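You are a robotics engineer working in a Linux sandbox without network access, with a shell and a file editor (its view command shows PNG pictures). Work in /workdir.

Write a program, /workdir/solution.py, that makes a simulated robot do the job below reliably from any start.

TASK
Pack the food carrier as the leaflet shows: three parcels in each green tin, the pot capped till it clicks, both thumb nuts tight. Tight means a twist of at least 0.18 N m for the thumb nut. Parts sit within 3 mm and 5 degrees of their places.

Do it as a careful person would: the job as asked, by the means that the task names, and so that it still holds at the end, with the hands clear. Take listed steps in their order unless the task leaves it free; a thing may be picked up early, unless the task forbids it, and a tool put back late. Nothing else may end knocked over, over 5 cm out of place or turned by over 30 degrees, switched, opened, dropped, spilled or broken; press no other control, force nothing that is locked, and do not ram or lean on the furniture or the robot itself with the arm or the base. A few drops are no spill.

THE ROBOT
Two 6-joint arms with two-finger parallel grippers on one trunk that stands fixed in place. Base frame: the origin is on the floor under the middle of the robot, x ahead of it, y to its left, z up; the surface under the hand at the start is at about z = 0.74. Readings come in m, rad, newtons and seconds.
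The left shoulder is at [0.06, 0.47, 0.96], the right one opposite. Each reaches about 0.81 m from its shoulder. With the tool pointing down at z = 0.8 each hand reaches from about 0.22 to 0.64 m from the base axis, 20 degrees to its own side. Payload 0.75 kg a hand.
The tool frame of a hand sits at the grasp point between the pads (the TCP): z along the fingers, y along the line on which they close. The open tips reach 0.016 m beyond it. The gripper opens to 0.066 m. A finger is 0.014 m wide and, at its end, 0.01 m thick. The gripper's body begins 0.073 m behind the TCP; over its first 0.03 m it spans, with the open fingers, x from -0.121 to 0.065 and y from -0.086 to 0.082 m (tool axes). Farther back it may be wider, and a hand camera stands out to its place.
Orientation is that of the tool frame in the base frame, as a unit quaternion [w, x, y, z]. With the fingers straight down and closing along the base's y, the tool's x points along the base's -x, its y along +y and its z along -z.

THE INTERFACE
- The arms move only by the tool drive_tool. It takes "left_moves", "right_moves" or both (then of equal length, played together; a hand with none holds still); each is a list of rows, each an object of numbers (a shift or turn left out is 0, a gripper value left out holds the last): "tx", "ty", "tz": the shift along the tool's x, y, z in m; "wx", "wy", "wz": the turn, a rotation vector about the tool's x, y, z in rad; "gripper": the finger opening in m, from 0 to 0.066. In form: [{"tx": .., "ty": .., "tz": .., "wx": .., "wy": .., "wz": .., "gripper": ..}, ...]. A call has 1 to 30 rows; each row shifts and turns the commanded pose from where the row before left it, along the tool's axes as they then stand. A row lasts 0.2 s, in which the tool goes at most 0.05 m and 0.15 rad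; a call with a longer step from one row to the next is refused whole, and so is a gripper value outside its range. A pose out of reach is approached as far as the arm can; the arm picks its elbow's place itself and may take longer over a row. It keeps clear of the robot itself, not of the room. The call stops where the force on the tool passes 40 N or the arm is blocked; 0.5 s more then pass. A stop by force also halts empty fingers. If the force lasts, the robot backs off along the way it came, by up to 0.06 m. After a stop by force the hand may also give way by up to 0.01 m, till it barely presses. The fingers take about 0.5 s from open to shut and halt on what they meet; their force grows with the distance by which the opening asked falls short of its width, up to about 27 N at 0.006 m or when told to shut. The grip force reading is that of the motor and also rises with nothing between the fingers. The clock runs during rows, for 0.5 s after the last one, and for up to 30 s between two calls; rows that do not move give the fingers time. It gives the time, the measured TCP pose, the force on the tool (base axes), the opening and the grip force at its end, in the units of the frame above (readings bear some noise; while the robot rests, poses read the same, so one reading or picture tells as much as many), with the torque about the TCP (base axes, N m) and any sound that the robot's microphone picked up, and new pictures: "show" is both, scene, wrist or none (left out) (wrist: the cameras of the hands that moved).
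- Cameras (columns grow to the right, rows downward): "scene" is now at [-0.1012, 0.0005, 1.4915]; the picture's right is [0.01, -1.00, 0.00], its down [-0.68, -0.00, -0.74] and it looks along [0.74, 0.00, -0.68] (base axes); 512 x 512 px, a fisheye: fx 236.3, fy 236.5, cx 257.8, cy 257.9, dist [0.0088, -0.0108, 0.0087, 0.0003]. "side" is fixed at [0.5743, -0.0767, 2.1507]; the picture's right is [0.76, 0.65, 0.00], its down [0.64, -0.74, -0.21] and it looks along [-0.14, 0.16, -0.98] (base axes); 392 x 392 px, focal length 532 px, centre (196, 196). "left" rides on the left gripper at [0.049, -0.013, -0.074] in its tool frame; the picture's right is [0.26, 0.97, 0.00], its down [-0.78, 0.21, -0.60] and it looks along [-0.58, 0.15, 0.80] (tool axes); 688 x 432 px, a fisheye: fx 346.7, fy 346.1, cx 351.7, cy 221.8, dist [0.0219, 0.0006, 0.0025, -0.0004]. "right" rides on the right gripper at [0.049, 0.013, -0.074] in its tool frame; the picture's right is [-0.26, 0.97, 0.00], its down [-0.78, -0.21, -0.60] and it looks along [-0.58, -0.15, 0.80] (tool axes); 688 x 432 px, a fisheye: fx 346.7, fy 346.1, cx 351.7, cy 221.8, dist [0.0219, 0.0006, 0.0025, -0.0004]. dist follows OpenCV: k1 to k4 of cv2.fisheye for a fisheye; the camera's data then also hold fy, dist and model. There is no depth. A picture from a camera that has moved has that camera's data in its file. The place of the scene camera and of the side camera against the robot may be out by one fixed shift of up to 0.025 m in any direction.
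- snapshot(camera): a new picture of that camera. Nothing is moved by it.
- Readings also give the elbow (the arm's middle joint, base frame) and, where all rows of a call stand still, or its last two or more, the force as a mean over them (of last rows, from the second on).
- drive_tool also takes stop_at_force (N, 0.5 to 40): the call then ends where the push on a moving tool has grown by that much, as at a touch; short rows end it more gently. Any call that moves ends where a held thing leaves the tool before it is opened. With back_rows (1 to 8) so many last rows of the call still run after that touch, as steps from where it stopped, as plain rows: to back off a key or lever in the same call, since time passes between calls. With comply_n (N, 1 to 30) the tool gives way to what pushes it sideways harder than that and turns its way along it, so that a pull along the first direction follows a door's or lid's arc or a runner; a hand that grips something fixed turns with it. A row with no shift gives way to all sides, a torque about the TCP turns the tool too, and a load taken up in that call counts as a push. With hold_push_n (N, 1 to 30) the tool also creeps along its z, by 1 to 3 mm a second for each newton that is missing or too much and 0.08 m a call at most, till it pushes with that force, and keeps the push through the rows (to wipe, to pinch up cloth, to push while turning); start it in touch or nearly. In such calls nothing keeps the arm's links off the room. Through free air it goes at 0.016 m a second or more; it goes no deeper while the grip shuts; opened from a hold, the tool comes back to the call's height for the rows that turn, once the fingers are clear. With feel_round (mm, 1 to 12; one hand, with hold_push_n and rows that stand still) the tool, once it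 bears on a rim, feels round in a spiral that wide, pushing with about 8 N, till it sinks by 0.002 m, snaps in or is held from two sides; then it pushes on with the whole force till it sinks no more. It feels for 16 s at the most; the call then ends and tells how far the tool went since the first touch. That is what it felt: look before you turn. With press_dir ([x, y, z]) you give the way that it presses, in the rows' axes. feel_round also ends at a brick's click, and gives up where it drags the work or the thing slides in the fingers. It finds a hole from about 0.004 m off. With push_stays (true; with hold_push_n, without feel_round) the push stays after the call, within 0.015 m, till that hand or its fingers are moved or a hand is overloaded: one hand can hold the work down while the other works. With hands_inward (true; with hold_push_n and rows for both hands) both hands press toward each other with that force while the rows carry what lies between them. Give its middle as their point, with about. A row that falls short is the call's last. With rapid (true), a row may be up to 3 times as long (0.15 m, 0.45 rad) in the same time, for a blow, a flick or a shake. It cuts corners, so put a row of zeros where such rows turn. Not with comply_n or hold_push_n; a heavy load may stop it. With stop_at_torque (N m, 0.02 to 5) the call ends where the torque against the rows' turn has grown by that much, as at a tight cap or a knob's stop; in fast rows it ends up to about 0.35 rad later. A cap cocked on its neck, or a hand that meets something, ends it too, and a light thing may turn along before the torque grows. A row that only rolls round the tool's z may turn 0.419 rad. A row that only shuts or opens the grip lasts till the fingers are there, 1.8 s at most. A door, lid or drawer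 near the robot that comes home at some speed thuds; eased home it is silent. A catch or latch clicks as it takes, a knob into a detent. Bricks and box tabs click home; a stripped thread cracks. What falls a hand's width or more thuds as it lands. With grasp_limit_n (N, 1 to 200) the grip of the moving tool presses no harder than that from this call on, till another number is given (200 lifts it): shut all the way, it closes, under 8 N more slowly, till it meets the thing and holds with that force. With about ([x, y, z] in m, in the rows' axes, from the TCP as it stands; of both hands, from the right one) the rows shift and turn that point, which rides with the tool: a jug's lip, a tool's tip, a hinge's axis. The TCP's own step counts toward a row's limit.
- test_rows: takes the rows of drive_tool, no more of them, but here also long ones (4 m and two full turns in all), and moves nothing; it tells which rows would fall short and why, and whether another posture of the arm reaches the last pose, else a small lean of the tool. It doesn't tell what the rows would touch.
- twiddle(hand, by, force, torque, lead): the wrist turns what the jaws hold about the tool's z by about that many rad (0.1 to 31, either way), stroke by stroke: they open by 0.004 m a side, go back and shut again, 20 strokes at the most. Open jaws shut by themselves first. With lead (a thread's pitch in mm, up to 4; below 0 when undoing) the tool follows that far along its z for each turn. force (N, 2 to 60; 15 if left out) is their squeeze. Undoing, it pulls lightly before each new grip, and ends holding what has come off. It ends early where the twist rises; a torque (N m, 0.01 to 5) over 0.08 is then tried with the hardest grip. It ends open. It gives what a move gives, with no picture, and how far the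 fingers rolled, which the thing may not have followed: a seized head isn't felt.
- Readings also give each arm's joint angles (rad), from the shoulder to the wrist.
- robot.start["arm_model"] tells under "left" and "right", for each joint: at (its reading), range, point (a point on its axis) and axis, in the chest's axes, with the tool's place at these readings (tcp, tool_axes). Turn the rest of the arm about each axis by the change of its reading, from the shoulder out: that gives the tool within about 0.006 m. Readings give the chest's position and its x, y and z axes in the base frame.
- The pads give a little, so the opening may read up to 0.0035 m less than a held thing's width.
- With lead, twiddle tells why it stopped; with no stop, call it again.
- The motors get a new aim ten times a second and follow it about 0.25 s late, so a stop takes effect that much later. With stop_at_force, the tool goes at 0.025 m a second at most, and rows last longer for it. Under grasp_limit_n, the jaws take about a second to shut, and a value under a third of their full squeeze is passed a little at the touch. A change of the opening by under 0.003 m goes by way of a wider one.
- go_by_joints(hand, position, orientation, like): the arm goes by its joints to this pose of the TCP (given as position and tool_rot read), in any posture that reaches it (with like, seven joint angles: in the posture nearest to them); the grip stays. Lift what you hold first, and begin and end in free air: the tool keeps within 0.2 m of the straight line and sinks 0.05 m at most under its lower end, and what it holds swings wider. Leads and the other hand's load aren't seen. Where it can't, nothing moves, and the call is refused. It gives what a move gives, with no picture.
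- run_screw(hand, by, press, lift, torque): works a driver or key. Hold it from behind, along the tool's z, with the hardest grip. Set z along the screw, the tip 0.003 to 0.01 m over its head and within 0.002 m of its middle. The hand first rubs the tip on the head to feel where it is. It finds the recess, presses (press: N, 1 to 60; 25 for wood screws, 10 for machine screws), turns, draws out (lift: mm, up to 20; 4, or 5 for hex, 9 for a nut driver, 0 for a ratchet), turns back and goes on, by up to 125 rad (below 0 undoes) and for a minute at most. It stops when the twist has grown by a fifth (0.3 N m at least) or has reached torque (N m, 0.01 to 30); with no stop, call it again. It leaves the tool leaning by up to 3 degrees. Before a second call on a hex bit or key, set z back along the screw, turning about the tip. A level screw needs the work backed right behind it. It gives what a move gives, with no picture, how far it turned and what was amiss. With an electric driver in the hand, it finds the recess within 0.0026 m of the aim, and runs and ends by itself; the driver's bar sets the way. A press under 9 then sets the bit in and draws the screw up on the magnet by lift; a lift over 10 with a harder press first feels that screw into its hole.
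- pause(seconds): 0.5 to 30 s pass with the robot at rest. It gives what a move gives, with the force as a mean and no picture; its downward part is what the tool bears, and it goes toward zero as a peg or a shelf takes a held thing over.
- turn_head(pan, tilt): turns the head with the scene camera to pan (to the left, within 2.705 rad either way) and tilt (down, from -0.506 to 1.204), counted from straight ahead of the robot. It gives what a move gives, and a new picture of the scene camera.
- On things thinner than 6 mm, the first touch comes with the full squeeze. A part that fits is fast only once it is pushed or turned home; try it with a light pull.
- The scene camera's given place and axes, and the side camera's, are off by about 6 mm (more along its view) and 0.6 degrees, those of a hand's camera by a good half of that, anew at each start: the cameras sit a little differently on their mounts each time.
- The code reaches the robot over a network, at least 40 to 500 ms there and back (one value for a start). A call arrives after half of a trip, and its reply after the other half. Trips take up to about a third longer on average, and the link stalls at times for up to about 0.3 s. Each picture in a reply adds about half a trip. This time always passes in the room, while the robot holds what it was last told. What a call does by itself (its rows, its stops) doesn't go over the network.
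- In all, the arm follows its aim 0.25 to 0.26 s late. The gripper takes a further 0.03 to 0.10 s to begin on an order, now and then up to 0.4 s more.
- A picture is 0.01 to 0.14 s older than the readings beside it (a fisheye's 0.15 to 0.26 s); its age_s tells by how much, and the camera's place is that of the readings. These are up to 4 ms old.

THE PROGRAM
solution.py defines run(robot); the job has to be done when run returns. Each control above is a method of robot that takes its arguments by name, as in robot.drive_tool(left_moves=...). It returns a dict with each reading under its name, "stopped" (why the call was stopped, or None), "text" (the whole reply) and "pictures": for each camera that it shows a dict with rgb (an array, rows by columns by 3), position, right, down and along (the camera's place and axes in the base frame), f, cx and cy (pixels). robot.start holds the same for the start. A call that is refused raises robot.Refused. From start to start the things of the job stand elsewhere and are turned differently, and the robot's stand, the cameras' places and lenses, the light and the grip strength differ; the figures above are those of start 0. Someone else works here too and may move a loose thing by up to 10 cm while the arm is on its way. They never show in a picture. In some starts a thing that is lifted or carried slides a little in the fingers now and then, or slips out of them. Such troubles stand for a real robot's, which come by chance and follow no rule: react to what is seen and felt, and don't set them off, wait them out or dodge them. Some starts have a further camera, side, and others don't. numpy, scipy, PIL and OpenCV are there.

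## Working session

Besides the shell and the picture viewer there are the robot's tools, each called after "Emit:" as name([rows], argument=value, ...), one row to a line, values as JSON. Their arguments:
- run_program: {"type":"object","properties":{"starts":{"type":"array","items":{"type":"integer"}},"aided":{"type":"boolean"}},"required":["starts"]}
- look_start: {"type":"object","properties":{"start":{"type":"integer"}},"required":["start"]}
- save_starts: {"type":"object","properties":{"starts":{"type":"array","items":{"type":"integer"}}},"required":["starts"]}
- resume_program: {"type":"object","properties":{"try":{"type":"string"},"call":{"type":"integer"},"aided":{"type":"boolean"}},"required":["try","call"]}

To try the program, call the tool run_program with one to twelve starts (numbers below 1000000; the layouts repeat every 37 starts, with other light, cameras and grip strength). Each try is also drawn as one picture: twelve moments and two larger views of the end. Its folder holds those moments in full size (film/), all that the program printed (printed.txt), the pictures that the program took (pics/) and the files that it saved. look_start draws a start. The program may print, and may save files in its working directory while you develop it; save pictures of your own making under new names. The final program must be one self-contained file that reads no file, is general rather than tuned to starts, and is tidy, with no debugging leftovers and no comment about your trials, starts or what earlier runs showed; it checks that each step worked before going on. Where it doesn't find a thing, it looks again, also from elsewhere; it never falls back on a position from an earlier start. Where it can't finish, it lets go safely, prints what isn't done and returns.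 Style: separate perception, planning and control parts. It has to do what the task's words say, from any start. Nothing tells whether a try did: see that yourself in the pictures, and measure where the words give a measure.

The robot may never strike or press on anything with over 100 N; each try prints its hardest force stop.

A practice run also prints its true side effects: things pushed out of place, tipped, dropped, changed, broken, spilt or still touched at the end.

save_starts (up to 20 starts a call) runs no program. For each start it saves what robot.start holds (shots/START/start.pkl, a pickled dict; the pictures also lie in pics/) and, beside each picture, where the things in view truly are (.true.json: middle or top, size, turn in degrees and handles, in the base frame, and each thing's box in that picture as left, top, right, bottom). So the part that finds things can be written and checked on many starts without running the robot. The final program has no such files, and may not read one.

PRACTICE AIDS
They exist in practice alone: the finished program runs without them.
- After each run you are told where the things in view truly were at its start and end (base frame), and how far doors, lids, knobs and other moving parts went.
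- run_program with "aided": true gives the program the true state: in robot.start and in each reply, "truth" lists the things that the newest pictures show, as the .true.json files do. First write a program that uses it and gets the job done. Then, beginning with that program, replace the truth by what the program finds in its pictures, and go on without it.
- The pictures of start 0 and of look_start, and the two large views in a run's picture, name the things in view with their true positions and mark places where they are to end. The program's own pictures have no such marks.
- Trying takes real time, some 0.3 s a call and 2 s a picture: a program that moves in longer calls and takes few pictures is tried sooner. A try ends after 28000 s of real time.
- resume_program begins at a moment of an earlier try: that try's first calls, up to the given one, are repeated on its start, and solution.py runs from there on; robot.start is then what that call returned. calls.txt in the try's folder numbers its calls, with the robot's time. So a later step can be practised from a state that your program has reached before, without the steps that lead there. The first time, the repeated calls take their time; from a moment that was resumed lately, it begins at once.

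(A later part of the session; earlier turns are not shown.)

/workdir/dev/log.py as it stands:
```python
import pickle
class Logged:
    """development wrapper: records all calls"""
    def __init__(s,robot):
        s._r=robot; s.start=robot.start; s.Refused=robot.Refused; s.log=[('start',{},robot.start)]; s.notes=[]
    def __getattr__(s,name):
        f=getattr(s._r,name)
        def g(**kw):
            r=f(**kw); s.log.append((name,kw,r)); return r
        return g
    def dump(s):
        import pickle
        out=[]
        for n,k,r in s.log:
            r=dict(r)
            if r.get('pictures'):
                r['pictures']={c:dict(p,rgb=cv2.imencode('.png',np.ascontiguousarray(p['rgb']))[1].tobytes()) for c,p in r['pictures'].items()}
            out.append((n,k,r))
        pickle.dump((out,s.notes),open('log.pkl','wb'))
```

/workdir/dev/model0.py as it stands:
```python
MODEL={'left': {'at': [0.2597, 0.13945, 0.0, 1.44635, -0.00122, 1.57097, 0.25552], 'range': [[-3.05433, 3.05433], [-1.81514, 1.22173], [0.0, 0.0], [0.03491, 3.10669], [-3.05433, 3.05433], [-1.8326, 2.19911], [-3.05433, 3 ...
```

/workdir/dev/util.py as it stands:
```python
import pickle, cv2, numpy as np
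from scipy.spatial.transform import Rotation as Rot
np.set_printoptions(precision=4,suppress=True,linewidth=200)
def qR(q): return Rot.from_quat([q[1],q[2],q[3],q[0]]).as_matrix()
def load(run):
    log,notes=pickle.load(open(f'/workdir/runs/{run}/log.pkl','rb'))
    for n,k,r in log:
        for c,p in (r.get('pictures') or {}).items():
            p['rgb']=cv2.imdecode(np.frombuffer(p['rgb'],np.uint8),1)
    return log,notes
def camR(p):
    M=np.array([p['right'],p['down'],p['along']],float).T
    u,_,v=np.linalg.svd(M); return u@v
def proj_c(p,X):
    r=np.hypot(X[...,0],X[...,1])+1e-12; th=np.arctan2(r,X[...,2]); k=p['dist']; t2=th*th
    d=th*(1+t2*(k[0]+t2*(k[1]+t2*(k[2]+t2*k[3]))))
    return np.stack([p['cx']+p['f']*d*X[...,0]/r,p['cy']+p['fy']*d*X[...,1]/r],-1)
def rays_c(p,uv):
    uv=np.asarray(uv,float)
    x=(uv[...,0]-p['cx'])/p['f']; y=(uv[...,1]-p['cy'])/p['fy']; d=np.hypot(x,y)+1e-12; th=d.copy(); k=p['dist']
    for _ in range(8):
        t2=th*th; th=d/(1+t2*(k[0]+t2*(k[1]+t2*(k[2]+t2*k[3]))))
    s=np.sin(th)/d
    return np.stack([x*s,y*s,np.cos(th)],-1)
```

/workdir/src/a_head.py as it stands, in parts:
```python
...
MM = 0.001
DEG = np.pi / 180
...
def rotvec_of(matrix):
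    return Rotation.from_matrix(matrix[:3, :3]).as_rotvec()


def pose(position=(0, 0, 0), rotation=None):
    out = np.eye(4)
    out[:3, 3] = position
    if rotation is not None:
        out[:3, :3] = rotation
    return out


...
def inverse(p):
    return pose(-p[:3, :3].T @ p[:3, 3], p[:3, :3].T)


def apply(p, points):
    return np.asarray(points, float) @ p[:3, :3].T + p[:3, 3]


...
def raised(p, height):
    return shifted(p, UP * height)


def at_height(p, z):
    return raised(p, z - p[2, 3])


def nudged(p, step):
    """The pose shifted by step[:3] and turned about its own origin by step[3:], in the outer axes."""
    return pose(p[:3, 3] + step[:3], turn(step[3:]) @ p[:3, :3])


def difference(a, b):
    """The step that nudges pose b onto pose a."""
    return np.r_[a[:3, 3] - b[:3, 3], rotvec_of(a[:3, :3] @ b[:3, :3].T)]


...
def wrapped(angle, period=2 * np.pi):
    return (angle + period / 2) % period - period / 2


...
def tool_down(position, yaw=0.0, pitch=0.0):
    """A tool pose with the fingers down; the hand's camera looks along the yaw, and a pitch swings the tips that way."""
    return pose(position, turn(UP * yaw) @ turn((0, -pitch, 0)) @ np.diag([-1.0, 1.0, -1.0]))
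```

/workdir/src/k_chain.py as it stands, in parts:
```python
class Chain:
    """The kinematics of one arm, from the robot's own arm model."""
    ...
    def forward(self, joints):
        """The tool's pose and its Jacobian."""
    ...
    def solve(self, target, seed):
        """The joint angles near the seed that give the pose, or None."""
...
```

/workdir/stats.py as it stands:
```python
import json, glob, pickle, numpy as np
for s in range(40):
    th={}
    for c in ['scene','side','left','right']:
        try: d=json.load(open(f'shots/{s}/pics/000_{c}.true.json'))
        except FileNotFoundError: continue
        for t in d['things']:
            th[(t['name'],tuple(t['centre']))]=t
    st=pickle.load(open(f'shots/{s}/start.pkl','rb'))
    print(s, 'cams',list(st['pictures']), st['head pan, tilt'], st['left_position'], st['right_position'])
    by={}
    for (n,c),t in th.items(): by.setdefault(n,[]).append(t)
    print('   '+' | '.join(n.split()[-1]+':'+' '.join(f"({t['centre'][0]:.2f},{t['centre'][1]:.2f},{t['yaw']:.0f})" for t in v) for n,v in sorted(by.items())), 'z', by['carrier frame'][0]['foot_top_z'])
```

View /workdir/v/b.png

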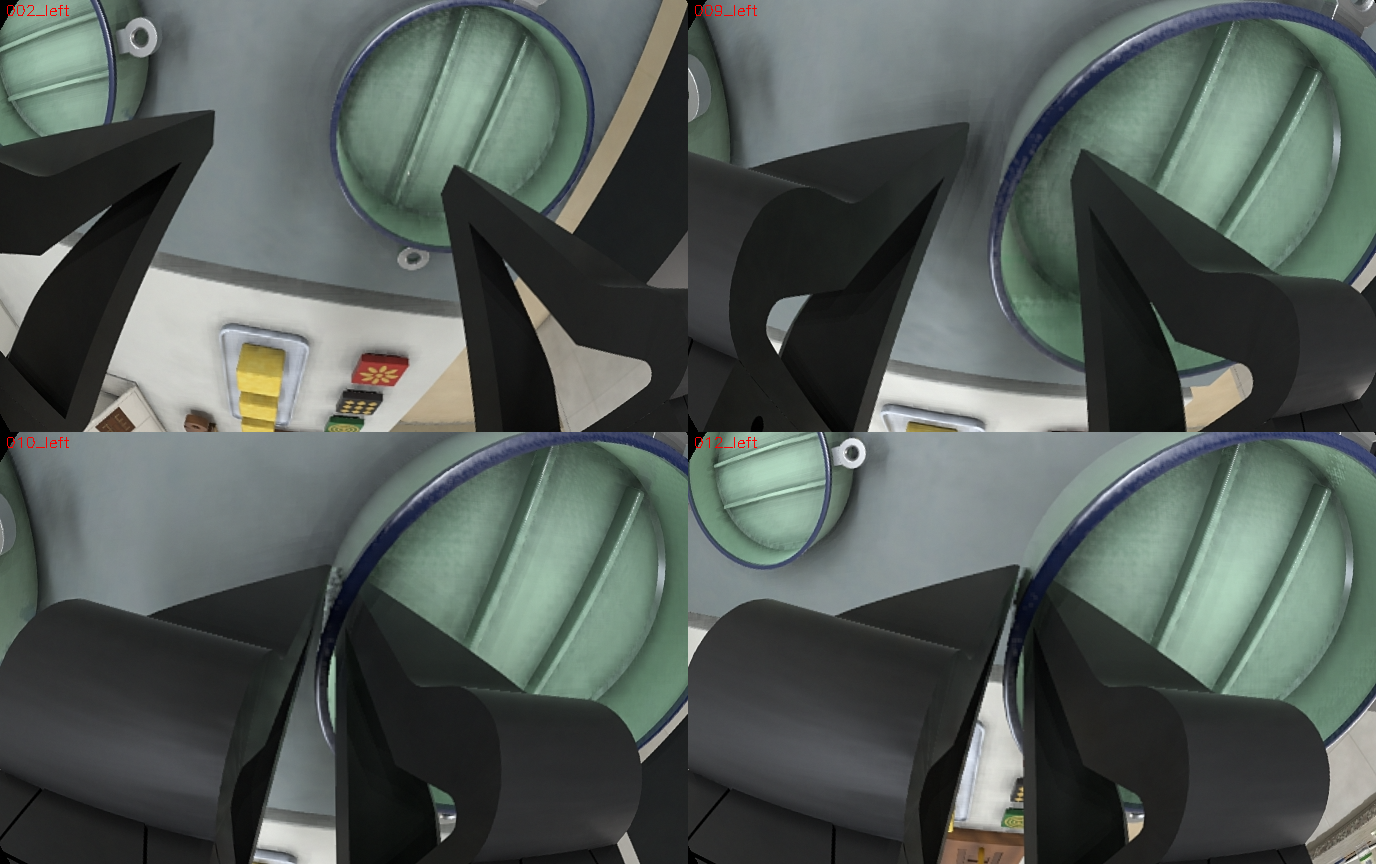

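View /workdir/v/a.png

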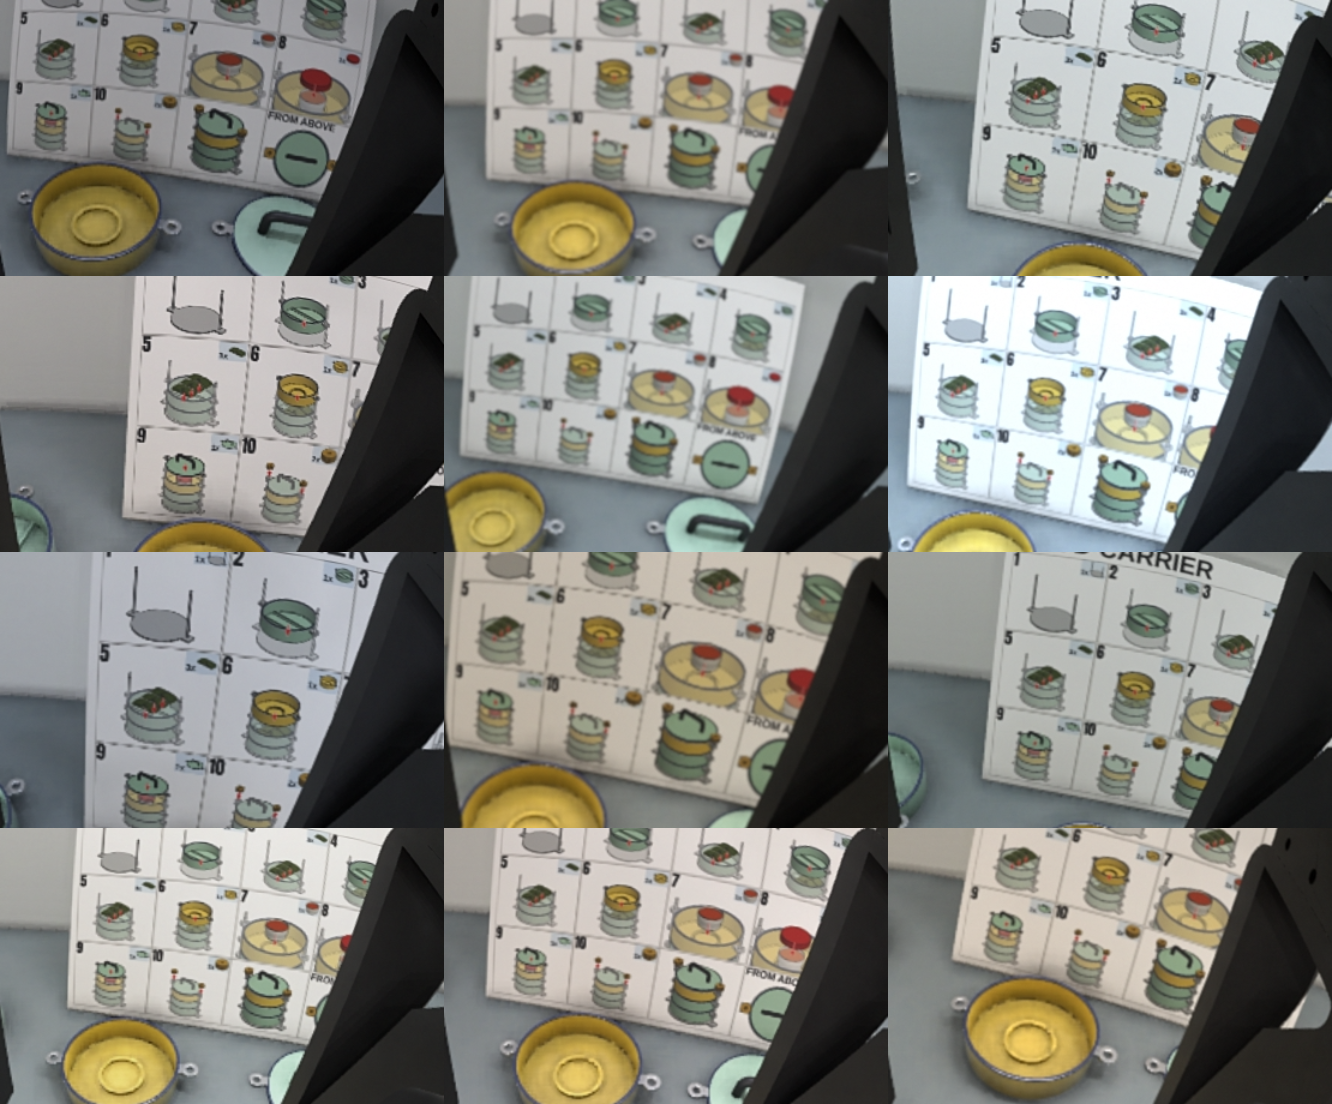

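```bash
cd /workdir; cat > /tmp/a.py <<'E'
import sys; sys.path.insert(0,'/workdir/dev')
from util import *
import json
views,X,ci,pi,uv,e=pickle.load(open('runs/005_start0/sfm.pkl','rb'))
cnt=np.bincount(pi,minlength=len(X)); ok=(cnt>=3)&(X[:,2]>0.77)&(X[:,2]<1.05)&(X[:,0]>0.53)&(X[:,0]<0.75)&(X[:,1]>-0.1)&(X[:,1]<0.45)
P=X[ok]
for _ in range(6):
    A=np.c_[np.ones(len(P)),P[:,1]-0.2,P[:,2]-0.74]; c=np.linalg.lstsq(A,P[:,0],rcond=None)[0]; r=P[:,0]-A@c; P=P[np.abs(r)<2.5*r.std()]
print(c,len(P),r.std(),P.min(0),P.max(0))
# orthophotos of the head picture
ims=[]
for s in range(1,13):
    st=pickle.load(open(f'shots/{s}/start.pkl','rb')); p=st['pictures']['scene']
    xs=np.arange(0.85,0.1,-0.003); ys=np.arange(0.8,-0.6,-0.003)
    G=np.stack([*np.meshgrid(xs,ys,indexing='ij'),np.full((len(xs),len(ys)),0.74)],-1)
    u=proj_c(p,(G-p['position'])@camR(p)).astype('f4')
    im=cv2.remap(p['rgb'][...,::-1],u[...,0],u[...,1],cv2.INTER_CUBIC)
    import glob
    for t in json.load(open(glob.glob(f'shots/{s}/pics/*scene*.true.json')[0]))['things']:
        cv2.circle(im,(int((0.8-t['centre'][1])/.003),int((0.85-t['centre'][0])/.003)),1,(255,0,255),-1)
    ims.append(im)
cv2.imwrite('v/a.png',np.vstack([np.hstack(ims[i:i+3]) for i in range(0,12,3)]))
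E
python3 /tmp/a.py
```

```text
[ 0.541  -0.0125  0.5909] 528 0.0005985201245326468 [0.5575 0.0208 0.7743] [0.6934 0.4284 0.9986]
```

View /workdir/v/a.png

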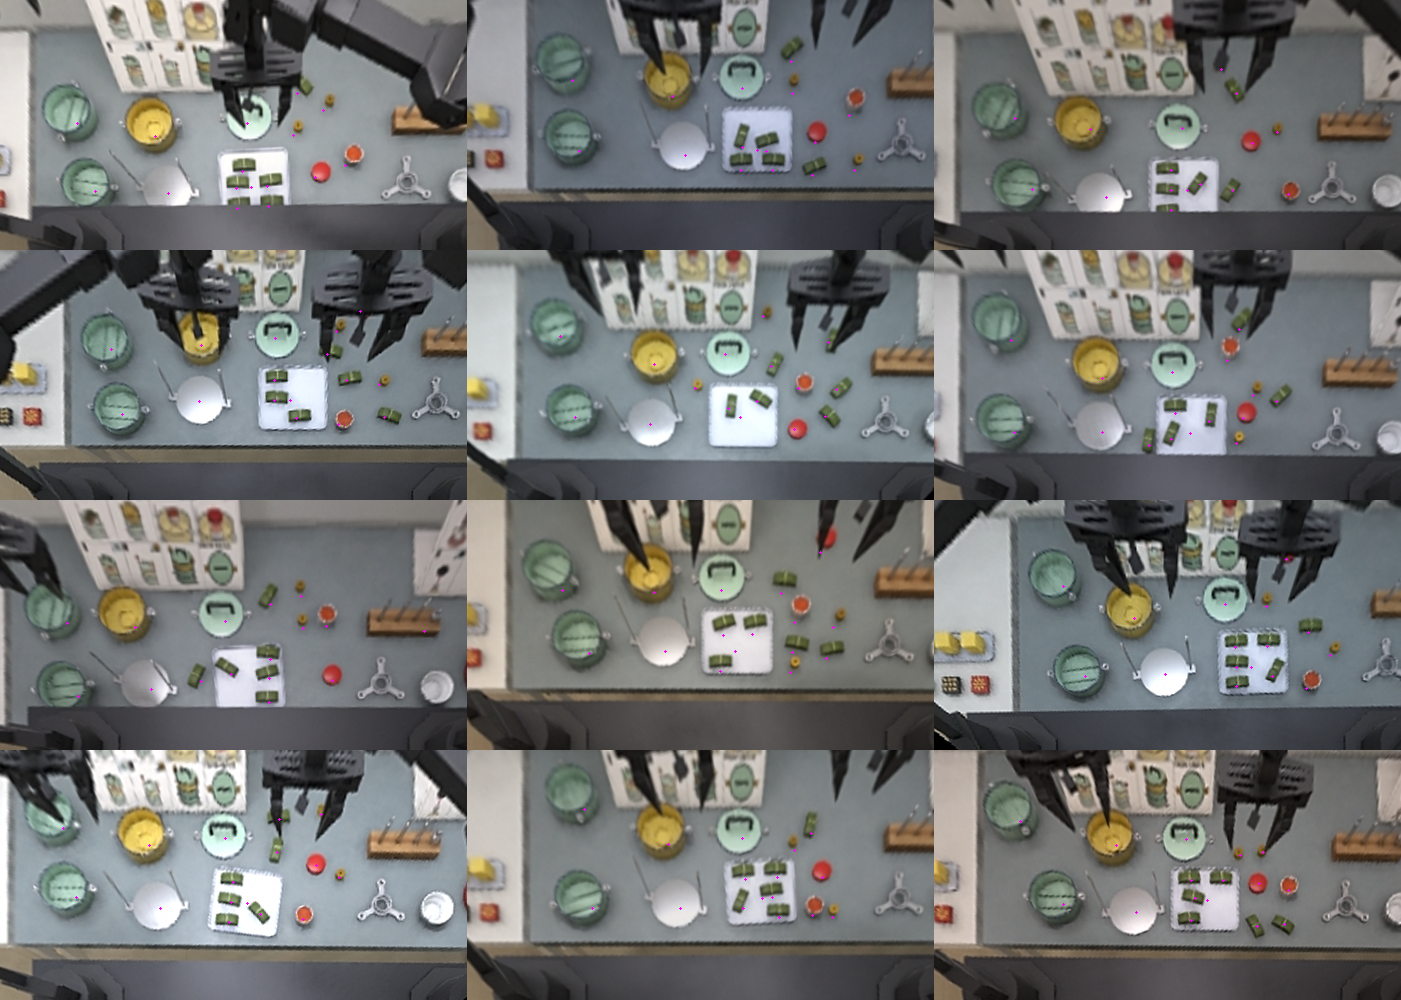

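```bash
cd /workdir; cat > /tmp/a.py <<'E'
import sys; sys.path.insert(0,'/workdir/dev')
from util import *
def tab(p):
    uv=np.stack(np.meshgrid(np.arange(0,688,4),np.arange(0,432,4)),-1); d=rays_c(p,uv)@camR(p).T
    t=(0.74-p['position'][2])/np.minimum(d[...,2],-1e-6); X=p['position']+d*t[...,None]
    c=p['rgb'][uv[...,1],uv[...,0]].astype(float)
    ok=(X[...,0]>0.22)&(X[...,0]<0.7)&(np.abs(X[...,1])<0.6)&(c.max(-1)>55)
    c=c[ok]; m=np.median(c,0)
    for _ in range(4):
        l=np.log((c+5)/(m+5)); k=(np.abs(l-l.mean(1,keepdims=True)).max(1)<0.06)&(np.abs(l.mean(1))<0.3); m=np.median(c[k],0)
    return m,k.mean()
log,_=load('005_start0')
for n,k,r in log[:30]:
    p=(r.get('pictures') or {}).get('left')
    if p: print(*tab(p),p['rgb'].reshape(-1,3).max(0),p['rgb'][330:340,560:570].mean((0,1)),p['rgb'].mean())
for s in range(24):
    st=pickle.load(open(f'shots/{s}/start.pkl','rb')); p=st['pictures']['left']; m,k=tab(p)
    print(s,m,round(k,2),p['rgb'].reshape(-1,3).max(0),np.percentile(p['rgb'][150:260,10:90].max(-1),[50,90,99]),np.percentile(p['rgb'][300:400,560:680].max(-1),[50,90]))
E
python3 /tmp/a.py
```

```text
[103. 111. 112.] 0.5065224307986 [243 242 245] [121.08 120.75 115.09] 109.88118405469423
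[119. 128. 130.] 0.5406571985519354 [248 251 255] [126.96 126.79 120.14] 114.21633200545507
[126. 137. 139.] 0.500797643882685 [255 255 255] [130.88 130.88 124.19] 120.01874394379846
[136. 148. 150.] 0.5384372367312553 [255 255 255] [134.94 135.53 128.87] 125.71788530900086
[121. 131. 133.] 0.5341515474919958 [251 253 255] [128.12 130.76 124.25] 109.15320507644272
[133. 143. 146.] 0.5235498730845163 [255 255 255] [125.23 124.1  116.55] 114.79509066358025
[130. 141. 143.] 0.42258323305254714 [255 255 255] [64.9  77.67 68.41] 119.44896080067471
[120. 129. 131.] 0.5049800796812749 [251 254 253] [103.91 109.74 101.52] 107.15970988551535
[115. 124. 125.] 0.463918641133831 [255 255 255] [167.07 168.11 164.65] 113.0241967682314
[109. 117. 118.] 0.4963120390048756 [253 255 255] [150.76 140.44 118.74] 100.63153509008039
[133. 143. 145.] 0.44681875060159787 [255 255 255] [173.84 173.37 168.22] 120.33381222186334
[115. 124. 125.] 0.4314905092832694 [255 255 255] [136.65 135.15 130.28] 114.13707090690497
[117. 126. 127.] 0.4679985201627821 [255 255 255] [89.44 96.32 96.91] 119.57826855440712
[119. 128. 129.] 0.38066825775656327 [252 255 255] [136.27 136.03 129.25] 120.33360025480907
[126. 136. 138.] 0.5851970181043663 [255 255 255] [128.35 128.68 122.29] 109.54963954385587
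[135. 146. 148.] 0.5677136102668018 [255 255 255] [158.75 156.97 150.21] 104.57594140288545
[131. 142. 144.] 0.6003980539584255 [255 255 255] [82.77 89.03 88.36] 104.64015171906402
[110. 119. 120.] 0.49392277078627517 [244 249 254] [109.77 110.83 103.9 ] 95.8070987654321
[111. 120. 121.] 0.5365005793742758 [241 245 246] [118.42 117.77 111.18] 97.77568390216767
[130. 140. 143.] 0.45094877837033365 [255 255 255] [136.55 136.45 128.65] 123.4757437912719
[133. 144. 146.] 0.46700654097729893 [255 255 255] [112.31 137.32 122.6 ] 125.46986142513637
[122. 132. 134.] 0.4101210121012101 [254 255 255] [147.51 148.61 144.5 ] 115.93266176787252
[122. 132. 134.] 0.41899123306387337 [255 255 255] [160.41 161.62 157.97] 113.22259793102211
[121. 131. 133.] 0.5400544959128065 [255 255 255] [129.3  129.04 122.77] 117.38196351026414
0 [103. 111. 112.] 0.51 [243 242 245] [ 30.  61. 199.] [ 26. 145.]
1 [142. 143. 144.] 0.61 [252 241 237] [ 29. 224. 228.] [ 35. 162.]
2 [ 91.  99. 108.] 0.54 [207 207 208] [ 23.  36. 107.] [ 22. 138.]
3 [118. 125. 128.] 0.57 [255 255 255] [ 30.  94. 197.] [ 29. 161.]
4 [123. 132. 137.] 0.54 [255 255 254] [ 39. 141. 144.] [ 42. 156.]
5 [131. 146. 154.] 0.56 [255 255 255] [ 31. 154. 158.] [ 39. 145.]
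6 [127. 132. 134.] 0.56 [255 255 255] [ 39. 127. 204.] [ 33. 145.]
7 [125. 132. 139.] 0.52 [255 255 255] [ 29. 114. 202.] [ 30. 164.]
8 [146. 148. 146.] 0.49 [255 252 254] [ 36.  54. 145.] [ 36. 222.]
9 [118. 131. 139.] 0.58 [255 255 255] [ 36.  46. 129.] [ 27. 153.]
10 [128. 139. 145.] 0.54 [255 255 255] [ 31.  42. 204.] [ 32. 184.]
11 [154. 159. 164.] 0.53 [255 253 255] [41. 45. 69.] [ 35. 212.]
12 [133. 137. 136.] 0.49 [255 255 255] [ 47. 138. 146.] [ 38. 201.]
13 [166. 193. 216.] 0.55 [255 255 255] [ 54. 205. 209.] [ 47. 219.]
14 [118. 118. 119.] 0.56 [255 255 255] [ 40.  51. 210.] [ 41. 150.]
15 [136. 142. 142.] 0.49 [255 255 255] [ 47. 156. 159.] [ 32. 155.]
16 [ 91. 101. 111.] 0.6 [237 244 253] [ 36. 112. 121.] [ 28. 171.]
17 [125. 129. 126.] 0.51 [255 255 255] [ 30.  61. 130.] [ 28. 144.]
18 [128. 129. 129.] 0.58 [255 255 255] [ 39. 126. 211.] [ 34. 180.]
19 [110. 121. 124.] 0.58 [211 214 214] [ 28. 125. 128.] [ 29. 141.]
20 [138. 136. 136.] 0.54 [255 246 239] [ 39.   71.1 250. ] [ 42. 195.]
21 [116. 123. 125.] 0.59 [255 255 255] [ 30. 120. 199.] [ 29. 155.]
22 [144. 153. 156.] 0.57 [254 243 249] [ 39. 154. 161.] [ 45. 156.]
23 [136. 142. 146.] 0.51 [255 255 255] [ 41. 108. 161.] [ 28. 139.]
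```

```bash
cd /workdir; python3 stats.py 2>/dev/null | head -30; cat > dev/arm1.py <<'E'
ROW_KEYS=('tx','ty','tz','wx','wy','wz')
class Arm:
    def __init__(s,robot,name,offsets=np.zeros(6)):
        s.robot=robot; s.name=name; st=robot.start
        s.chain=Chain(st.get('arm_model',MODEL)[name],pose((0,0,0.96))); s.offsets=np.radians(offsets); s.read(st); s.aim=s.q.copy()
    def read(s,r):
        s.last=r; q=np.array(r[s.name+'_joint angles'])[s.chain.used]
        T,J=s.chain.forward(q); q=q+np.linalg.pinv(J[:3])@(np.array(r[s.name+'_position'])-T[:3,3])
        s.q=q; s.pose=s.chain.forward(q+s.offsets)[0]; s.width=r[s.name+'_grip_width']; s.force=np.array(r[s.name+'_force'])
    def sync(s): s.aim=s.q.copy()
    def posture(s,G):
        d=G[:3,3]-s.chain.shoulder; a=-np.arctan2(d[1],d[0]); yaw=np.arctan2(-G[0,1],G[1,1])
        q=s.chain.solve(G,np.array([a,0.2,1.6,0,1.3,wrapped(a+yaw)]))
        if q is None: return None
        q[5]=wrapped(q[5]); return q if np.all((q>s.chain.limits[:,0]+0.1)&(q<s.chain.limits[:,1]-0.1)) else None
    def rows(s,goals,step=0.034,astep=0.1):
        out=[]; aim=s.aim; q=aim+s.offsets; A=s.chain.forward(q)[0]; P=s.chain.forward(aim)[0]
        for G in goals:
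            g=s.posture(G)
            if g is None: return None,None
            swing=(g[5]-g[0])-(q[5]-q[0]); d=difference(nudged(G,np.r_[0,0,0,0,0,-swing]),A)
            n=max(1,int(np.ceil(max(np.linalg.norm(d[:3])/step,(np.linalg.norm(d[3:])+abs(swing))/astep))))
            for k in range(1,n+1):
                u=k/n; u=0.3*u+0.7*u*u*(3-2*u)
                q=s.chain.solve(nudged(nudged(A,d*u),np.r_[0,0,0,0,0,swing*u]),q)
                if q is None: return None,None
                T=s.chain.forward(q-s.offsets)[0]; D=inverse(P)@T; P=T
                out.append(dict(zip(ROW_KEYS,map(float,np.r_[D[:3,3],rotvec_of(D)]))))
            A=G
        return out,q-s.offsets
    def reaches(s,*goals):
        rows,_=s.rows(goals,0.2,0.6)
        if rows is None: print('no ik',goals[-1][:3,3]); return False
        t=s.robot.test_rows(**{s.name+'_moves':rows})['text']
        if 'every row is in reach' not in t: print(goals[-1][:3,3],t)
        return 'every row is in reach' in t
    def drive(s,rows,show=None,tag='',**kw):
        while rows:
            part,rows=rows[:30],rows[30:]
            s.read(s.robot.drive_tool(**{s.name+'_moves':part},**kw,**({'show':show} if show and not rows else {})))
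            if s.last['stopped']: s.sync(); break
        e=difference(s.chain.forward(s.q)[0],s.chain.forward(s.aim)[0])
        s.robot.notes.append((len(s.robot.log)-1,s.name,tag))
        print(f"{len(s.robot.log)-1:3d} {s.name[0]} {tag:8s} p {np.round(s.pose[:3,3]*1e3,1)} e {np.round(e[:3]*1e3,1)} {np.round(e[3:]/DEG,1)} F {s.force} w {s.width} g {s.last[s.name+'_finger_force']} {s.last['stopped'] or ''}",file=LOG)
        return s.last
    def go(s,*goals,step=0.034,grip=None,rest=0,**kw):
        rows,s.aim=s.rows(goals,step); rows+=[{} for _ in range(rest)]
        if grip is not None: rows[0]['gripper']=grip
        return s.drive(rows,**kw)
    def grip(s,w,**kw): return s.drive([dict(gripper=w),{}],tag='grip',**kw)
    def hover(s,G,tol=0.8*MM,hop=0.02,tries=4,**kw):
        for k in range(tries):
            s.go(raised(G,hop),raised(G,hop),raised(G,hop/2),G,tag='hover'); s.sync()
            e=difference(s.pose,G)
            if np.hypot(*e[:2])<tol and np.linalg.norm(e[3:])<0.5*DEG and abs(e[2])<2*MM: break
def run(robot):
    global LOG
    LOG=open('moves.txt','w')
    robot=Logged(robot)
    np.set_printoptions(suppress=True,linewidth=200)
    try: body(robot)
    finally: robot.dump(); LOG.close()
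E
cat > dev/x2.py <<'E'
def body(robot):
    L=Arm(robot,'left'); R=Arm(robot,'right'); st=robot.start
    def shot(A,tag,x,y,z,yaw,pitch,via=None):
        G=tool_down((x,y,z),yaw*DEG,pitch*DEG); path=[G]
        if via: path=[at_height(A.pose,via),at_height(G,via),G]
        if A.reaches(*path): A.go(*path,rest=2,show='wrist',tag=tag)
    for A in (L,R):
        if A.pose[2,3]<1.0: A.go(at_height(A.pose,1.02))
    R.go(tool_down((0.3,-0.35,1.03)))
    for v in ((0.32,0.15,1.02,0,-10),(0.42,0.05,0.97,80,0),(0.48,0.30,0.97,90,0),(0.34,0.45,1.02,0,-15),(0.46,0.62,0.97,-80,0),(0.46,0.36,1.0,-150,0),(0.32,0.40,0.96,-80,0)):
        shot(L,'survey',*v)
    L.go(tool_down((0.33,0.5,1.03)))
    for v in ((0.33,-0.30,1.02,0,-15),(0.48,-0.25,0.97,10,0),(0.48,-0.22,0.97,90,0),(0.40,-0.08,0.96,-80,0),(0.32,-0.03,1.02,0,-10),(0.32,-0.03,0.97,75,10)):
        shot(R,'survey',*v)
    T=robot.snapshot(camera='scene')['truth']
    seen={}
    for n,k,r in robot.log:
        for t in r.get('truth') or []: seen[(t['name'],tuple(t['centre']))]=t
    def of(name): return [t for t in seen.values() if name in t['name']]
    F=of('frame')[0]; fx,fy,_=F['centre']; fa=wrapped(F['yaw']*DEG-np.pi/2,np.pi)
    def aim(A,tag,target,dist,yaw,pitch,off,via=None):
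        # the camera at dist from the target, which lies off degrees from the tool's z
        G=tool_down((0,0,0),yaw*DEG,pitch*DEG); p=np.array([0.049,0,-0.074])+dist*np.array([-np.sin(off*DEG),0,np.cos(off*DEG)])
        shot(A,tag,*(np.array(target)-apply(G,p)),yaw,pitch,via)
    az=np.degrees(np.arctan2(fy+0.47,fx-0.06))
    for d,pi in ((0.26,25),(0.32,35)): aim(R,'watch',(fx,fy,0.86),d,az+5,pi,20)
    for name in ('parcel','nut','paste','cap'):
        th=[t for t in of(name) if 'tray' not in t['name']]; th.sort(key=lambda t:t['centre'][1]); t=th[0]
        if t['centre'][1]<0.0:
            out=np.degrees(np.arctan2(t['centre'][1]+0.47,t['centre'][0]-0.06))
            yaw=wrapped(t['yaw']-out,180)+out if name=='parcel' else out
            aim(R,name,t['centre'],0.19,yaw,0,20,via=0.93)
    R.go(at_height(R.pose,1.0),tool_down((0.3,-0.35,1.03)))
    aim(L,'frame',(fx,fy,0.878),0.15,fa/DEG,0,15)
    aim(L,'frame',(fx,fy,0.878),0.19,fa/DEG+90,0,27)
    aim(L,'frame',(fx,fy,0.878),0.15,fa/DEG-150,0,15)
    for t in of('tin')+of('lid'):
        yaw=wrapped(t['yaw']+90,180)
        aim(L,t['name'],t['centre'],0.26,yaw,0,20,via=0.97)
E
cat > bx.sh <<'E'
#!/bin/bash
cd /workdir; cat src/a_head.py src/k_chain.py dev/log.py dev/model0.py dev/arm1.py "$@" > solution.py
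E
./bx.sh dev/x2.py; python3 -c "import solution"; df -h /workdir | tail -1
```

```text
0 cams ['scene', 'right', 'left', 'side'] [0.005, 0.745] [0.4445, 0.368, 1.0446] [0.3495, -0.0469, 1.0226]
   frame:(0.30,0.28,-85) | lid:(0.49,0.07,-90) | pot:(0.62,-0.12,-65) | tray:(0.29,0.04,-95) | cap:(0.32,-0.14,-17) | tin:(0.27,0.54,-92) (0.51,0.54,-168) | tin:(0.46,0.31,-90) | parcel:(0.25,0.04,-117) (0.34,0.04,21) (0.51,-0.21,55) (0.43,-0.25,-77) (0.26,-0.23,-134) (0.52,-0.10,131) | nut:(0.41,-0.14,94) (0.44,-0.09,-108) z [0.74, 0.878]
1 cams ['scene', 'right', 'left', 'side'] [0.049, 1.201] [0.363, 0.3969, 1.076] [0.2864, 0.0245, 0.9511]
   frame:(0.27,0.30,-98) | lid:(0.48,0.06,-90) | pot:(0.35,-0.23,172) | tray:(0.29,0.04,-87) | cap:(0.32,-0.15,-98) | tin:(0.27,0.51,-99) (0.48,0.57,-14) | tin:(0.44,0.33,-89) | parcel:(0.23,0.09,-84) (0.29,0.09,-91) (0.34,0.07,-88) (0.23,-0.01,-90) (0.29,-0.00,-83) (0.57,-0.09,-132) | nut:(0.44,-0.08,-121) (0.52,-0.17,-75) z [0.74, 0.878]
2 cams ['scene', 'right', 'left', 'side'] [0.318, 1.093] [0.3371, 0.1033, 1.0069] [0.3745, -0.1822, 1.019]
   frame:(0.38,0.15,-94) | lid:(0.59,-0.03,-90) | pot:(0.50,-0.35,112) | tray:(0.40,-0.07,-90) | cap:(0.42,-0.24,-64) | tin:(0.40,0.46,-93) (0.61,0.48,110) | tin:(0.56,0.18,86) | parcel:(0.34,-0.02,-87) (0.32,-0.24,-67) (0.41,-0.03,-17) (0.34,-0.12,-93) (0.40,-0.10,-74) (0.67,-0.17,-49) | nut:(0.57,-0.18,-85) (0.34,-0.36,-35) z [0.74, 0.878]
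3 cams ['scene', 'right', 'left', 'side'] [0.117, 0.778] [0.4309, 0.3806, 1.0655] [0.2843, -0.0458, 1.0727]
   frame:(0.26,0.28,-85) | lid:(0.47,0.06,-94) | pot:(0.27,-0.26,-135) | tray:(0.28,0.04,-90) | cap:(0.42,-0.16,-152) | tin:(0.28,0.50,-96) (0.49,0.56,-25) | tin:(0.46,0.33,92) | parcel:(0.22,0.09,-87) (0.28,0.09,-94) (0.34,0.09,-88) (0.57,-0.11,34) (0.29,0.00,-36) (0.28,-0.09,-33) | nut:(0.45,-0.23,7) (0.64,-0.06,112) z [0.74, 0.878]
4 cams ['scene', 'right', 'left', 'side'] [0.164, 0.531] [0.3267, 0.1348, 1.0229] [0.2631, -0.1187, 1.077]
   frame:(0.40,0.20,-98) | lid:(0.59,-0.03,-90) | pot:(0.33,-0.22,-95) | tray:(0.40,-0.07,-90) | cap:(0.66,-0.28,171) | tin:(0.36,0.43,-94) (0.55,0.47,-6) | tin:(0.56,0.20,-90) | parcel:(0.35,-0.09,94) (0.40,-0.02,-94) (0.46,-0.02,-88) (0.54,-0.18,-102) (0.46,-0.24,-79) (0.35,-0.35,71) | nut:(0.61,-0.21,-89) (0.45,-0.34,70) z [0.74, 0.878]
5 cams ['scene', 'right', 'left', 'side'] [0.497, 0.747] [0.3938, 0.2451, 1.0107] [0.3284, -0.1287, 1.0099]
   frame:(0.33,0.25,-80) | lid:(0.54,0.03,-90) | pot:(0.44,-0.20,17) | tray:(0.35,-0.02,-90) | cap:(0.31,-0.18,169) | tin:(0.35,0.47,-81) (0.59,0.52,-73) | tin:(0.51,0.24,-85) | parcel:(0.50,-0.11,-26) (0.35,-0.28,42) (0.38,0.01,174) (0.40,-0.07,58) (0.43,-0.31,-47) (0.57,-0.28,-13) | nut:(0.65,-0.09,-89) (0.43,0.11,6) z [0.74, 0.878]
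6 cams ['scene', 'right', 'left', 'side'] [0.169, 1.119] [0.3552, 0.3479, 1.0776] [0.3476, -0.0543, 0.9814]
   frame:(0.30,0.29,-96) | lid:(0.48,0.08,-90) | pot:(0.52,-0.08,-125) | tray:(0.30,0.03,-90) | cap:(0.34,-0.13,-90) | tin:(0.30,0.56,-88) (0.58,0.57,-10) | tin:(0.46,0.29,-90) | parcel:(0.28,0.09,-22) (0.26,0.15,172) (0.36,0.08,-88) (0.39,-0.23,-45) (0.34,-0.03,-7) (0.61,-0.12,138) | nut:(0.41,-0.16,-55) (0.27,-0.11,-169) z [0.74, 0.878]
7 cams ['scene', 'right', 'left', 'side'] [0.033, 0.766] [0.3321, 0.4309, 0.9922] [0.4093, -0.5588, 0.9424]
   frame:(0.28,0.34,-101) | lid:(0.49,0.12,-90) | pot:(0.47,-0.18,-87) | cap:(0.31,-0.20,-85) | spindle:(0.45,-0.47,-90) | tin:(0.26,0.56,-83) (0.48,0.60,168) | tin:(0.47,0.40,-89) | parcel:(0.31,-0.01,-75) (0.30,0.20,155) (0.33,0.11,57) (0.24,-0.01,-88) (0.37,-0.01,84) (0.54,-0.01,150) | nut:(0.47,-0.11,-156) (0.56,-0.10,171) z [0.74, 0.878]
8 cams ['scene', 'right', 'left', 'side'] [0.435, 1.201] [0.2634, 0.1194, 1.0793] [0.3751, -0.1819, 0.9885]
   frame:(0.40,0.21,-92) | lid:(0.58,0.04,-86) | pot:(0.48,-0.18,-55) | tray:(0.40,-0.01,-90) | cap:(0.69,-0.26,155) | tin:(0.39,0.43,-87) (0.58,0.51,-117) | tin:(0.57,0.24,-89) | parcel:(0.34,0.04,-87) (0.45,-0.06,100) (0.45,0.03,107) (0.39,-0.18,-103) (0.57,-0.14,83) (0.38,-0.28,99) | nut:(0.33,-0.17,76) (0.47,-0.30,-49) z [0.74, 0.878]
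9 cams ['scene', 'right', 'left', 'side'] [-0.274, 0.688] [0.2781, 0.0767, 1.0808] [0.3203, -0.1484, 1.01]
   frame:(0.33,0.11,-85) | lid:(0.54,-0.07,-90) | pot:(0.29,-0.32,48) | tray:(0.35,-0.15,-89) | cap:(0.67,-0.26,84) | tin:(0.32,0.35,-84) (0.59,0.41,-139) | tin:(0.49,0.20,-90) | parcel:(0.29,-0.11,-86) (0.35,-0.11,-93) (0.41,-0.10,-87) (0.45,-0.32,90) (0.32,-0.22,-28) (0.41,-0.20,-91) | nut:(0.53,-0.20,63) (0.38,-0.39,157) z [0.74, 0.878]
10 cams ['scene', 'right', 'left', 'side'] [0.405, 0.691] [0.3903, 0.3814, 0.9983] [0.3492, -0.0467, 1.0145]
   frame:(0.38,0.32,-88) | lid:(0.59,0.12,-90) | pot:(0.34,-0.11,10) | tray:(0.39,0.06,-97) | cap:(0.50,-0.15,22) | tin:(0.41,0.57,-90) (0.61,0.61,-112) | tin:(0.56,0.35,-88) | parcel:(0.33,0.11,-94) (0.39,0.11,-101) (0.45,0.10,-95) (0.36,0.02,43) (0.54,-0.03,-12) (0.64,-0.04,-85) | nut:(0.66,-0.16,-70) (0.47,-0.22,156) z [0.74, 0.878]
11 cams ['scene', 'right', 'left', 'side'] [0.3, 1.011] [0.3381, 0.1021, 1.0402] [0.3929, -0.2246, 1.0121]
   frame:(0.37,0.16,-105) | lid:(0.59,-0.03,-90) | pot:(0.35,-0.24,5) | tray:(0.41,-0.09,-87) | cap:(0.47,-0.27,130) | tin:(0.38,0.42,-72) (0.67,0.45,19) | tin:(0.57,0.20,-93) | parcel:(0.38,-0.03,158) (0.60,-0.23,-12) (0.46,-0.04,-85) (0.35,-0.14,-90) (0.41,-0.12,98) (0.47,-0.13,-89) | nut:(0.55,-0.18,178) (0.35,-0.30,141) z [0.74, 0.878]
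12 cams ['scene', 'right', 'left', 'side'] [0.358, 1.201] [0.356, 0.217, 1.0016] [0.3379, -0.1, 0.9803]
   frame:(0.36,0.19,94) | lid:(0.58,0.04,-90) | pot:(0.43,-0.26,-84) | tray:(0.40,-0.02,-90) | cap:(0.45,-0.18,144) | tin:(0.39,0.41,-90) (0.64,0.54,37) | tin:(0.56,0.25,-94) | parcel:(0.34,0.03,-87) (0.40,0.01,-103) (0.46,0.03,-88) (0.32,-0.17,-152) (0.33,-0.25,-121) (0.46,-0.07,-92) | nut:(0.53,-0.12,-52) (0.54,-0.19,111) z [0.74, 0.878]
13 cams ['scene', 'right', 'left', 'side'] [0.565, 0.925] [0.358, 0.2157, 1.0629] [0.2875, -0.0265, 1.0616]
   frame:(0.32,0.26,-83) | lid:(0.54,0.07,-90) | pot:(0.31,-0.26,36) | tray:(0.35,0.03,-91) | cap:(0.51,-0.17,-9) | tin:(0.33,0.55,-93) (0.56,0.56,164) | tin:(0.50,0.30,-93) | parcel:(0.35,0.08,46) (0.33,-0.15,-110) (0.64,-0.19,-62) (0.28,-0.01,-94) (0.34,-0.01,-87) (0.40,-0.01,-93) | nut:(0.54,-0.06,129) (0.44,-0.10,-70) z [0.74, 0.878]
14 cams ['scene', 'right', 'left', 'side'] [0.176, 1.101] [0.4014, 0.3971, 1.0307] [0.3479, -0.0554, 0.9865]
   frame:(0.30,0.31,-83) | lid:(0.49,0.07,-90) | pot:(0.26,-0.27,-75) | tray:(0.31,0.03,-91) | cap:(0.42,-0.18,-119) | tin:(0.28,0.56,-97) (0.46,0.55,-102) | tin:(0.46,0.29,-90) | parcel:(0.25,0.08,-88) (0.36,-0.02,162) (0.37,0.08,-89) (0.28,-0.02,136) (0.51,-0.07,-150) (0.53,-0.19,-165) | nut:(0.32,-0.11,129) (0.42,-0.10,10) z [0.74, 0.878]
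/dev/vda        252G  1.7G   80G   3% /
```

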